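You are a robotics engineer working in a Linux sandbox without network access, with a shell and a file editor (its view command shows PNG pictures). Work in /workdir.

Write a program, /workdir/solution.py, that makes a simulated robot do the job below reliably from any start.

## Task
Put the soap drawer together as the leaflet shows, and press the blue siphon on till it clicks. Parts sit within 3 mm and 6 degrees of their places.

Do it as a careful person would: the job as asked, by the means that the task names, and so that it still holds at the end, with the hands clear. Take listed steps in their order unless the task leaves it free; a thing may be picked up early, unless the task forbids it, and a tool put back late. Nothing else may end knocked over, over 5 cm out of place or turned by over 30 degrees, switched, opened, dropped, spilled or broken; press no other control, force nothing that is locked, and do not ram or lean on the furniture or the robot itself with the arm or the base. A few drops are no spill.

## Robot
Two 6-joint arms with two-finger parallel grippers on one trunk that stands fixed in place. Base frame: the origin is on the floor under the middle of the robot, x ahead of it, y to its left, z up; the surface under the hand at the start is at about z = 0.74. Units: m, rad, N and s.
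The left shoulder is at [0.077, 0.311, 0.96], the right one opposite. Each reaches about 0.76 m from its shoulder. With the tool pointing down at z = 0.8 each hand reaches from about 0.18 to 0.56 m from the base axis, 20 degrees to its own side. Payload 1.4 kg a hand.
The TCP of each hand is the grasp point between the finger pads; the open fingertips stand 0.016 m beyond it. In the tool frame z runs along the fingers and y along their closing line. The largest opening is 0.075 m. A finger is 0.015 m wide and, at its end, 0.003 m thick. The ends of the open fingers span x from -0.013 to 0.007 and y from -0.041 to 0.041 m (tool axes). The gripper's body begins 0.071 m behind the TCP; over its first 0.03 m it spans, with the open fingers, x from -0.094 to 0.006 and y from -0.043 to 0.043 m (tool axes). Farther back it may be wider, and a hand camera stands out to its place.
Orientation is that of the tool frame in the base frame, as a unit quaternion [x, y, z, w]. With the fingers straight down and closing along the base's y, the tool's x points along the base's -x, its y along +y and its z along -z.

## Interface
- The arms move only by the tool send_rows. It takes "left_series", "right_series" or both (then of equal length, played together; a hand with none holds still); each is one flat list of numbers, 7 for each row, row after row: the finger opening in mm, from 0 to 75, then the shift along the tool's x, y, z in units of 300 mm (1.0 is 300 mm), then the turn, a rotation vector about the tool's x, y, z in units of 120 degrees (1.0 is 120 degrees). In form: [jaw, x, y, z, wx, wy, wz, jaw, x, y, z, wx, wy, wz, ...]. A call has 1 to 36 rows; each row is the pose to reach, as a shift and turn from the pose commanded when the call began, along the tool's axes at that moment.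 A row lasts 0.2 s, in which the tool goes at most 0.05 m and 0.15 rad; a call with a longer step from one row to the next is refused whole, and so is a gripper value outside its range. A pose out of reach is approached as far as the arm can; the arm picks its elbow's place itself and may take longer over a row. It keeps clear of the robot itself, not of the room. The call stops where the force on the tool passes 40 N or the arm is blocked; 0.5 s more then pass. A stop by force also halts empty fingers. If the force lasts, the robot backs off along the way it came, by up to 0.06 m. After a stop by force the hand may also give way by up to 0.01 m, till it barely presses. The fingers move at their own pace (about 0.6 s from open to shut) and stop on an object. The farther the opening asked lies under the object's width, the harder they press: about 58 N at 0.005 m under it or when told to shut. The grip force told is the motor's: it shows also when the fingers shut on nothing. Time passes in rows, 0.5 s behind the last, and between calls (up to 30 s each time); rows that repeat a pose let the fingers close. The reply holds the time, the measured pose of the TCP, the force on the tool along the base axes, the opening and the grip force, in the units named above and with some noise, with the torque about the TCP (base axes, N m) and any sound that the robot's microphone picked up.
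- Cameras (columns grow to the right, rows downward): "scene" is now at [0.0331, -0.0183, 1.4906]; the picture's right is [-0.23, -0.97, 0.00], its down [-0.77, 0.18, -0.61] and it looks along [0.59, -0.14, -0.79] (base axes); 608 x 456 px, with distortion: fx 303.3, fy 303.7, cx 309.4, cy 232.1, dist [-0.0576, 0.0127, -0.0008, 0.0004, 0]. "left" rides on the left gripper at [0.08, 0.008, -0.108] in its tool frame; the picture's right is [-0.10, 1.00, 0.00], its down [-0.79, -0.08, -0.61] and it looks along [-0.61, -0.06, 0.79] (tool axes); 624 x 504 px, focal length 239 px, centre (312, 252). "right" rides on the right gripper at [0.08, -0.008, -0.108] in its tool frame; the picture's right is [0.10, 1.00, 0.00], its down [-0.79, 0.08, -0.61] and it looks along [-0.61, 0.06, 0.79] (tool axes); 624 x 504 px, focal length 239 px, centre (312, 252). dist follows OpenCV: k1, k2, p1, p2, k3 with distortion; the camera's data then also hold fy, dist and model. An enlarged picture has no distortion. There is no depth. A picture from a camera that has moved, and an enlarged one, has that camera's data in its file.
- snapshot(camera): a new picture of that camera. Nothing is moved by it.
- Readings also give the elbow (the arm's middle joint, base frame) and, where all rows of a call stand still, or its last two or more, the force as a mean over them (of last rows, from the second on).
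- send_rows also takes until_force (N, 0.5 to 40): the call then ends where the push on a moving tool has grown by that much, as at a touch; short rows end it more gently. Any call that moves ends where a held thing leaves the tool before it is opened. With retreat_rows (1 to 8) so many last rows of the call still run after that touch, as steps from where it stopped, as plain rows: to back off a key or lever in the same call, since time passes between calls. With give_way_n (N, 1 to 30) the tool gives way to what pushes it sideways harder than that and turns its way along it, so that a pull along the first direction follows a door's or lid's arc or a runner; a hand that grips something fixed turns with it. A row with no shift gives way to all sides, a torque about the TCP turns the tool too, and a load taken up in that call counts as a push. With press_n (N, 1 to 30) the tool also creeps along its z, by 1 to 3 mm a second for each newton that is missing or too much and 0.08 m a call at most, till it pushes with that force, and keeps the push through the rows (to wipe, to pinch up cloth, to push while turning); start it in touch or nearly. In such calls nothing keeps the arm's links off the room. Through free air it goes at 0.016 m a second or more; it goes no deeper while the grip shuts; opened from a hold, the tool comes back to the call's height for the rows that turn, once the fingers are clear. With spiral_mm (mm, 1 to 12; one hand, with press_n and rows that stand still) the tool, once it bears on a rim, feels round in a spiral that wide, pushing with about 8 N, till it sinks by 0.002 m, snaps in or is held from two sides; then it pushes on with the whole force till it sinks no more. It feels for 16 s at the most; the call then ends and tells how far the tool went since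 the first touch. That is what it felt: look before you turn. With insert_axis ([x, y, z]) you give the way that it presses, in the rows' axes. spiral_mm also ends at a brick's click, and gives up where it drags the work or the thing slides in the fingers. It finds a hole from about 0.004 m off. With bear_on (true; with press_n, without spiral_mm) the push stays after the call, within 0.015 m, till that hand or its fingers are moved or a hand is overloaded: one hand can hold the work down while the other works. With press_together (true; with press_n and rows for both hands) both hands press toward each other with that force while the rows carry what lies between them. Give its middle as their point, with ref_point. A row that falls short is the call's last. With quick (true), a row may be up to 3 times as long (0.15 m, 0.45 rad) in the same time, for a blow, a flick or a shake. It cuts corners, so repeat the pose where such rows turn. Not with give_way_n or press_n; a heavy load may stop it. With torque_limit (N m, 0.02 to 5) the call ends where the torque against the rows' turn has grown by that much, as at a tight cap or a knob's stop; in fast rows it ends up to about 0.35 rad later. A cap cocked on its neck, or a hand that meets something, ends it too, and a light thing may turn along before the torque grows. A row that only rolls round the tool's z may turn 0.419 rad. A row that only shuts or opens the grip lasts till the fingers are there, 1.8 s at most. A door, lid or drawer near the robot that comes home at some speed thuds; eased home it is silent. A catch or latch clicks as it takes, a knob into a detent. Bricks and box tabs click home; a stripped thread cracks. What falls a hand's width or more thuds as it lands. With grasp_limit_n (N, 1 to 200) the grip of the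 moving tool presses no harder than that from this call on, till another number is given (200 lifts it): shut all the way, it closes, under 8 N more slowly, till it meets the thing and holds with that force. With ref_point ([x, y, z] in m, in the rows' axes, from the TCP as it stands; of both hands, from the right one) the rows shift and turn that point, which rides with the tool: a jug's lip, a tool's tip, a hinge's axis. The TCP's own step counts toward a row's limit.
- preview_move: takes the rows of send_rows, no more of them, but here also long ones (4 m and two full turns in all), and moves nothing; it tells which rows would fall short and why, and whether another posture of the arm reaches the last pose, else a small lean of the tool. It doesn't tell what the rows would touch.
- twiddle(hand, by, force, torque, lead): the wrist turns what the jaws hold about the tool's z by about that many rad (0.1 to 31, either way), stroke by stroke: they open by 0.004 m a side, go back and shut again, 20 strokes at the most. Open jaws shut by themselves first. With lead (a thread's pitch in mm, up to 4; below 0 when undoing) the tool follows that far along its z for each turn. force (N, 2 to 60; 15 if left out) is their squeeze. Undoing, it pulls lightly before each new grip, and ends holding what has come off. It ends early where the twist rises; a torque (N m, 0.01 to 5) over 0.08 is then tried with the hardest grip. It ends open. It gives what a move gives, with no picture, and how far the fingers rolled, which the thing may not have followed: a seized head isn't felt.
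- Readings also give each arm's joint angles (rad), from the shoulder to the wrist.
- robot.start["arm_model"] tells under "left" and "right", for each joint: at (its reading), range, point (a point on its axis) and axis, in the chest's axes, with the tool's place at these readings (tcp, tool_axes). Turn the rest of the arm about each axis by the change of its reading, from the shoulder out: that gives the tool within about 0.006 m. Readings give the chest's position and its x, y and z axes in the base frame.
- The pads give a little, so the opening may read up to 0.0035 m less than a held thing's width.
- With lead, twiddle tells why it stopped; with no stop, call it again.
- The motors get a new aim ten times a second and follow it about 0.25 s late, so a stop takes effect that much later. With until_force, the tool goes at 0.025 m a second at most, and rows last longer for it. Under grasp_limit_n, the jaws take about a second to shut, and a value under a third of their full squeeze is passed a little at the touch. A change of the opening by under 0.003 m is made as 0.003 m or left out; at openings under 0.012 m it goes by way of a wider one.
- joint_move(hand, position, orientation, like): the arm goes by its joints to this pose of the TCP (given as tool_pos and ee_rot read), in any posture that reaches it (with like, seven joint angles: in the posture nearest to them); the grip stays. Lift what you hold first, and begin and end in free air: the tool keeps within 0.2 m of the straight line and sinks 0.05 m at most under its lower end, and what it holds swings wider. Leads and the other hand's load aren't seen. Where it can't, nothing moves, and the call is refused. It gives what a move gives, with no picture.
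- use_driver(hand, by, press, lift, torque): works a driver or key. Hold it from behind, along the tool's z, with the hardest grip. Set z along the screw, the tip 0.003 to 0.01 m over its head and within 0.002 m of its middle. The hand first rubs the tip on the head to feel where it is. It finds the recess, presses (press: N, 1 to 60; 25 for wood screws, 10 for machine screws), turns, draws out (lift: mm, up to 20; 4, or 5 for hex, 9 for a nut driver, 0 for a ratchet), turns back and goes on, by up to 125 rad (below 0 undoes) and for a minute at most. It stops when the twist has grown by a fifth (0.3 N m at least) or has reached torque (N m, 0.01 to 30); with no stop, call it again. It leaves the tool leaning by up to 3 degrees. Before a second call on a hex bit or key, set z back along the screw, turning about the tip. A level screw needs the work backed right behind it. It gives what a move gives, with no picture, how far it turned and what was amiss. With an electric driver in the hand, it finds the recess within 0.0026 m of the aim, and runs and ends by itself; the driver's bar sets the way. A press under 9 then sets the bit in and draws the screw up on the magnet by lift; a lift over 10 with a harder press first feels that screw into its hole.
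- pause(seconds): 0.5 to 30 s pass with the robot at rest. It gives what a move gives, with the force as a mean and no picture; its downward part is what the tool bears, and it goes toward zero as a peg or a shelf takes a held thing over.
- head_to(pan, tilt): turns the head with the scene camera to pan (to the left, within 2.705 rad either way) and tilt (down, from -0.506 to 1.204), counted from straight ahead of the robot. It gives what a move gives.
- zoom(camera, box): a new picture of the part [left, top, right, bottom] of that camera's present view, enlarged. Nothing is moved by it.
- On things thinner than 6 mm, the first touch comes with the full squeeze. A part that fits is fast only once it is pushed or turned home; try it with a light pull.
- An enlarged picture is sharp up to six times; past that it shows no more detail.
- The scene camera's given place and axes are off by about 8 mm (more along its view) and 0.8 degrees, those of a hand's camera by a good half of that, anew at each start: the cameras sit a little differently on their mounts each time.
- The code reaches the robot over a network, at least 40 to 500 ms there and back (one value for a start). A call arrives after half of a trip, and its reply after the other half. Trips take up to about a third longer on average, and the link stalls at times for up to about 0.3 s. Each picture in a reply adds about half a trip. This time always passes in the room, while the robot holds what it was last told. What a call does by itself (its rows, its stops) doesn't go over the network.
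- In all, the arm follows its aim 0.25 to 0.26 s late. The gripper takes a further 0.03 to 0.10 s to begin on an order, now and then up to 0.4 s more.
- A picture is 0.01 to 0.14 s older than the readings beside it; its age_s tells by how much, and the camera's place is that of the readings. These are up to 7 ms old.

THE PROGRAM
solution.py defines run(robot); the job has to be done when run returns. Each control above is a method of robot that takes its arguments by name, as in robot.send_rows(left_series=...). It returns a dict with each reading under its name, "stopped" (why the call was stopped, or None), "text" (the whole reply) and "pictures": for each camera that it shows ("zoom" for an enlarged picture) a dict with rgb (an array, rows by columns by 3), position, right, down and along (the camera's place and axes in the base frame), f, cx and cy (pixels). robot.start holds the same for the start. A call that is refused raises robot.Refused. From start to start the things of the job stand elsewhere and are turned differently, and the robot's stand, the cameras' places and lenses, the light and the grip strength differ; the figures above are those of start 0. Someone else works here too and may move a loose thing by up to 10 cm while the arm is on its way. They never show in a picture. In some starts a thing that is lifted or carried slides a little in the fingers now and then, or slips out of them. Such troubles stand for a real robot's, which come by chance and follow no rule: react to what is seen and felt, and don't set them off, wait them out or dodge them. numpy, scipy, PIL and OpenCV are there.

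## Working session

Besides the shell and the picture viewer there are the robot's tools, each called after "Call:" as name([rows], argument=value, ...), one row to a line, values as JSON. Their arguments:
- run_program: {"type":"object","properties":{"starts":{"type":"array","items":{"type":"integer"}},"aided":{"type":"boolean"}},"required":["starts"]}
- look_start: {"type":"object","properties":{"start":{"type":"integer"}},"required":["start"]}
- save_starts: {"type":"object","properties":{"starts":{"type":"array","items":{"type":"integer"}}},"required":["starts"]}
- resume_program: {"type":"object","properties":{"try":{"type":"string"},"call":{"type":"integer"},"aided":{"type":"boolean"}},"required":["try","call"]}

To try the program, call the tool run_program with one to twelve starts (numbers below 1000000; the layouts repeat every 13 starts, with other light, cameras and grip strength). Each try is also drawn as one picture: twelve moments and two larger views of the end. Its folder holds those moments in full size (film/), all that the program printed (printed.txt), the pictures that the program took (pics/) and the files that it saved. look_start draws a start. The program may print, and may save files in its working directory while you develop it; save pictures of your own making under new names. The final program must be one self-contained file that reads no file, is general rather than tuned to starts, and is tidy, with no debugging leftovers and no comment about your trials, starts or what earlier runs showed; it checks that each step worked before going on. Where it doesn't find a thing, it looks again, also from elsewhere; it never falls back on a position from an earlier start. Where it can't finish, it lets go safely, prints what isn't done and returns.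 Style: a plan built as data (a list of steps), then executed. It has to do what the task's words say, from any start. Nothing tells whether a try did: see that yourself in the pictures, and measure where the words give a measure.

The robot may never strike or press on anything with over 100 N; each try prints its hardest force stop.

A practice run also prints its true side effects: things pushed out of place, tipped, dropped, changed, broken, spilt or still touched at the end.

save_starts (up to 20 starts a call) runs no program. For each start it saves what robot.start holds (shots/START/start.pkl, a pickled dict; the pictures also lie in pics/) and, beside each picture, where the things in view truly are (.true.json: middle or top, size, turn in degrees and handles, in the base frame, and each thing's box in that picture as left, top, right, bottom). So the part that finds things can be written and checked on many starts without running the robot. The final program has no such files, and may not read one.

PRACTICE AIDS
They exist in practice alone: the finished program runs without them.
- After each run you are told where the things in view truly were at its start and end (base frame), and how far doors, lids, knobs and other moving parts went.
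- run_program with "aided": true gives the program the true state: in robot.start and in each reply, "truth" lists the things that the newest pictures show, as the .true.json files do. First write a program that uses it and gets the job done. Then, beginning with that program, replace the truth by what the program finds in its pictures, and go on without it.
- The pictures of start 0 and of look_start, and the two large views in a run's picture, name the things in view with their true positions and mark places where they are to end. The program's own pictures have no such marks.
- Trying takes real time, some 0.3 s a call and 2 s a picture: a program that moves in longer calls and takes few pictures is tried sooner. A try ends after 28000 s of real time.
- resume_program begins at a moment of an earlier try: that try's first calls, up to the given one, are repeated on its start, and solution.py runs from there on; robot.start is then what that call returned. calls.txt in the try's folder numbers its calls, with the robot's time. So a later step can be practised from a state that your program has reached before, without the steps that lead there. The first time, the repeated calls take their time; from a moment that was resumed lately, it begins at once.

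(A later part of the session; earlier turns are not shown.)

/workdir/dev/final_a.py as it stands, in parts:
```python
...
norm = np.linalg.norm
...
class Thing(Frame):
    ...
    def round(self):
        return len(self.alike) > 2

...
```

```bash
cd /workdir; md5sum solution.py dev/final_a.py; ls runs/034_start211 runs/034_start211/film | tr '\n' ' '; echo
cat > dev/measure.py <<'E'
import numpy as np
# tray, gauge, divider, cover, front, siphon: x y z (mm), turn
E={200:"401 35 767 -46|459 17 781 -46|383 12 781 -45|340 56 798 -45|312 127 780 -46|355 40 781 0",
201:"409 -80 767 -124|403 -141 781 -124|382 -66 781 -124|418 -16 798 -124|481 25 780 -124|405 -34 781 0",
202:"411 46 767 -122|408 -15 781 -122|385 58 781 58|417 110 798 -122|479 154 780 -122|405 92 781 0",
203:"492 127 767 -85|526 75 781 -86|464 121 781 -85|459 180 798 -86|481 254 780 -85|460 160 781 0",
204:"421 -25 767 -131|408 -85 781 -131|397 -9 781 49|437 38 798 -131|506 70 780 -131|423 21 781 0",
205:"404 -50 767 31|435 3 781 -149|422 -73 781 -149|370 -104 798 31|295 -116 780 31|388 -94 781 0",
206:"444 7 767 -103|460 -52 781 -103|414 10 781 -103|429 69 798 -103|473 131 780 -103|424 48 781 0",
207:"393 -40 767 29|426 12 781 -151|411 -64 781 29|358 -94 798 29|282 -102 780 29|376 -83 781 0",
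208:"400 4 767 0|454 35 781 0|404 -25 781 0|343 -25 798 0|272 3 780 0|364 -25 781 0",
209:"404 5 767 -120|402 -56 781 -120|377 17 781 -120|408 69 798 -120|469 115 780 -120|397 51 781 0",
210:"413 9 767 -164|369 -34 781 16|401 36 781 16|460 54 798 -164|535 44 780 -164|439 47 781 0",
211:"393 -23 767 2|446 9 781 2|399 -52 781 -178|337 -54 798 2|266 -28 780 2|358 -54 781 0"}
seats=np.array([[50,29.25,780.5],[0,-29.25,780.5],[-61,-29.25,797.9],[-132.1,0,779.1],[-40,-29.25,781]])+[3.85,0,0]
for k,s in E.items():
    a=np.array([r.split() for r in s.split('|')],float); t=np.radians(a[0,3]); R=np.array([[np.cos(t),np.sin(t)],[-np.sin(t),np.cos(t)]])
    loc=np.c_[(a[1:,:2]-a[0,:2])@R.T,a[1:,2]]; d=a[1:5,3]-a[0,3]
    ang=np.r_[(d[:2]+90)%180-90,(d[2:]+180)%360-180]
    print(k,'off mm',np.linalg.norm(loc-seats,axis=1).round(1),'max turn',abs(ang).max())
E
python dev/measure.py; grep -c 'not done' runs/034_*/printed.txt | cut -d: -f2 | tr '\n' ' '; echo; python -c "
import cv2; im=cv2.imread('runs/034_start211/film.png'); print(im.shape); s=min(1,1500/im.shape[1]); cv2.imwrite('/tmp/a.png',cv2.resize(im,None,fx=s,fy=s,interpolation=cv2.INTER_AREA))"
```

```text
97ed9af99730f4d1eda34ce9ccac6512  solution.py
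97ed9af99730f4d1eda34ce9ccac6512  dev/final_a.py
runs/034_start211: calls.txt film film.png pics printed.txt solution.py  runs/034_start211/film: 00_0s.png 01_25s.png 02_62s.png 03_85s.png 04_112s.png 05_142s.png 06_205s.png 07_261s.png 08_324s.png 09_402s.png 10_554s.png 11_642s.png 
200 off mm [0.8 0.6 0.3 0.9 0.7] max turn 1.0
201 off mm [0.5 1.1 1.3 1.6 0.3] max turn 0.0
202 off mm [0.9 1.  0.5 1.2 0.4] max turn 0.0
203 off mm [1.  1.  1.8 1.2 0.5] max turn 1.0
204 off mm [0.6 0.8 0.9 2.2 0.6] max turn 0.0
205 off mm [0.5 0.6 0.5 1.3 0.3] max turn 0.0
206 off mm [0.6 0.8 0.7 1.3 0.9] max turn 0.0
207 off mm [0.6 0.7 1.1 1.5 0.5] max turn 0.0
208 off mm [1.8 0.6 0.3 1.4 0.3] max turn 0.0
209 off mm [0.7 0.9 0.8 1.6 0.3] max turn 0.0
210 off mm [0.6 0.6 1.1 1.6 0.7] max turn 0.0
211 off mm [1.  1.2 0.3 1.6 0.5] max turn 0.0
0 0 0 0 0 0 0 0 0 0 0 0 
(1000, 1280, 3)
```

View /tmp/a.png

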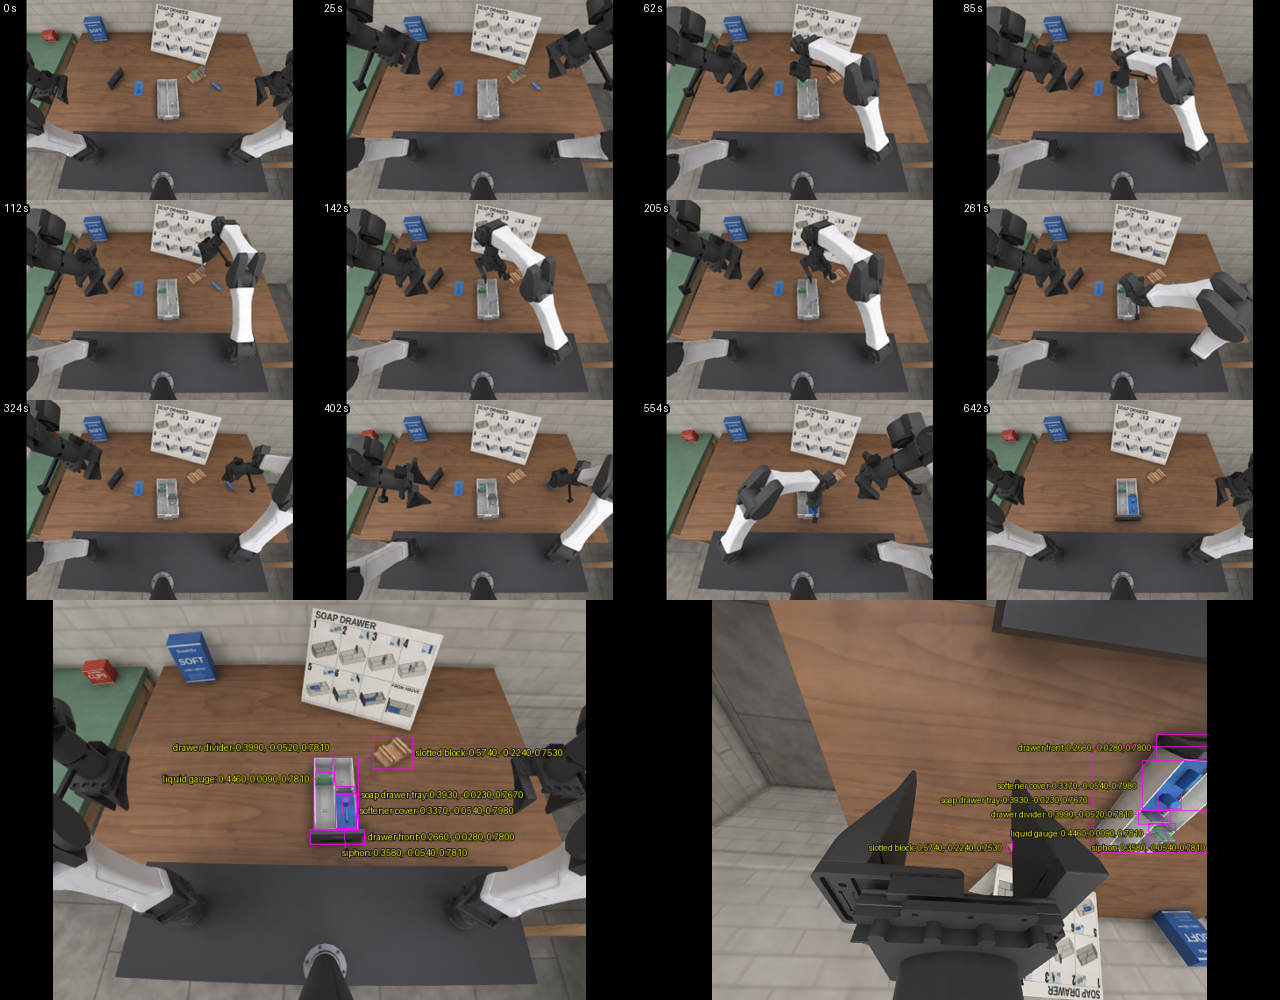

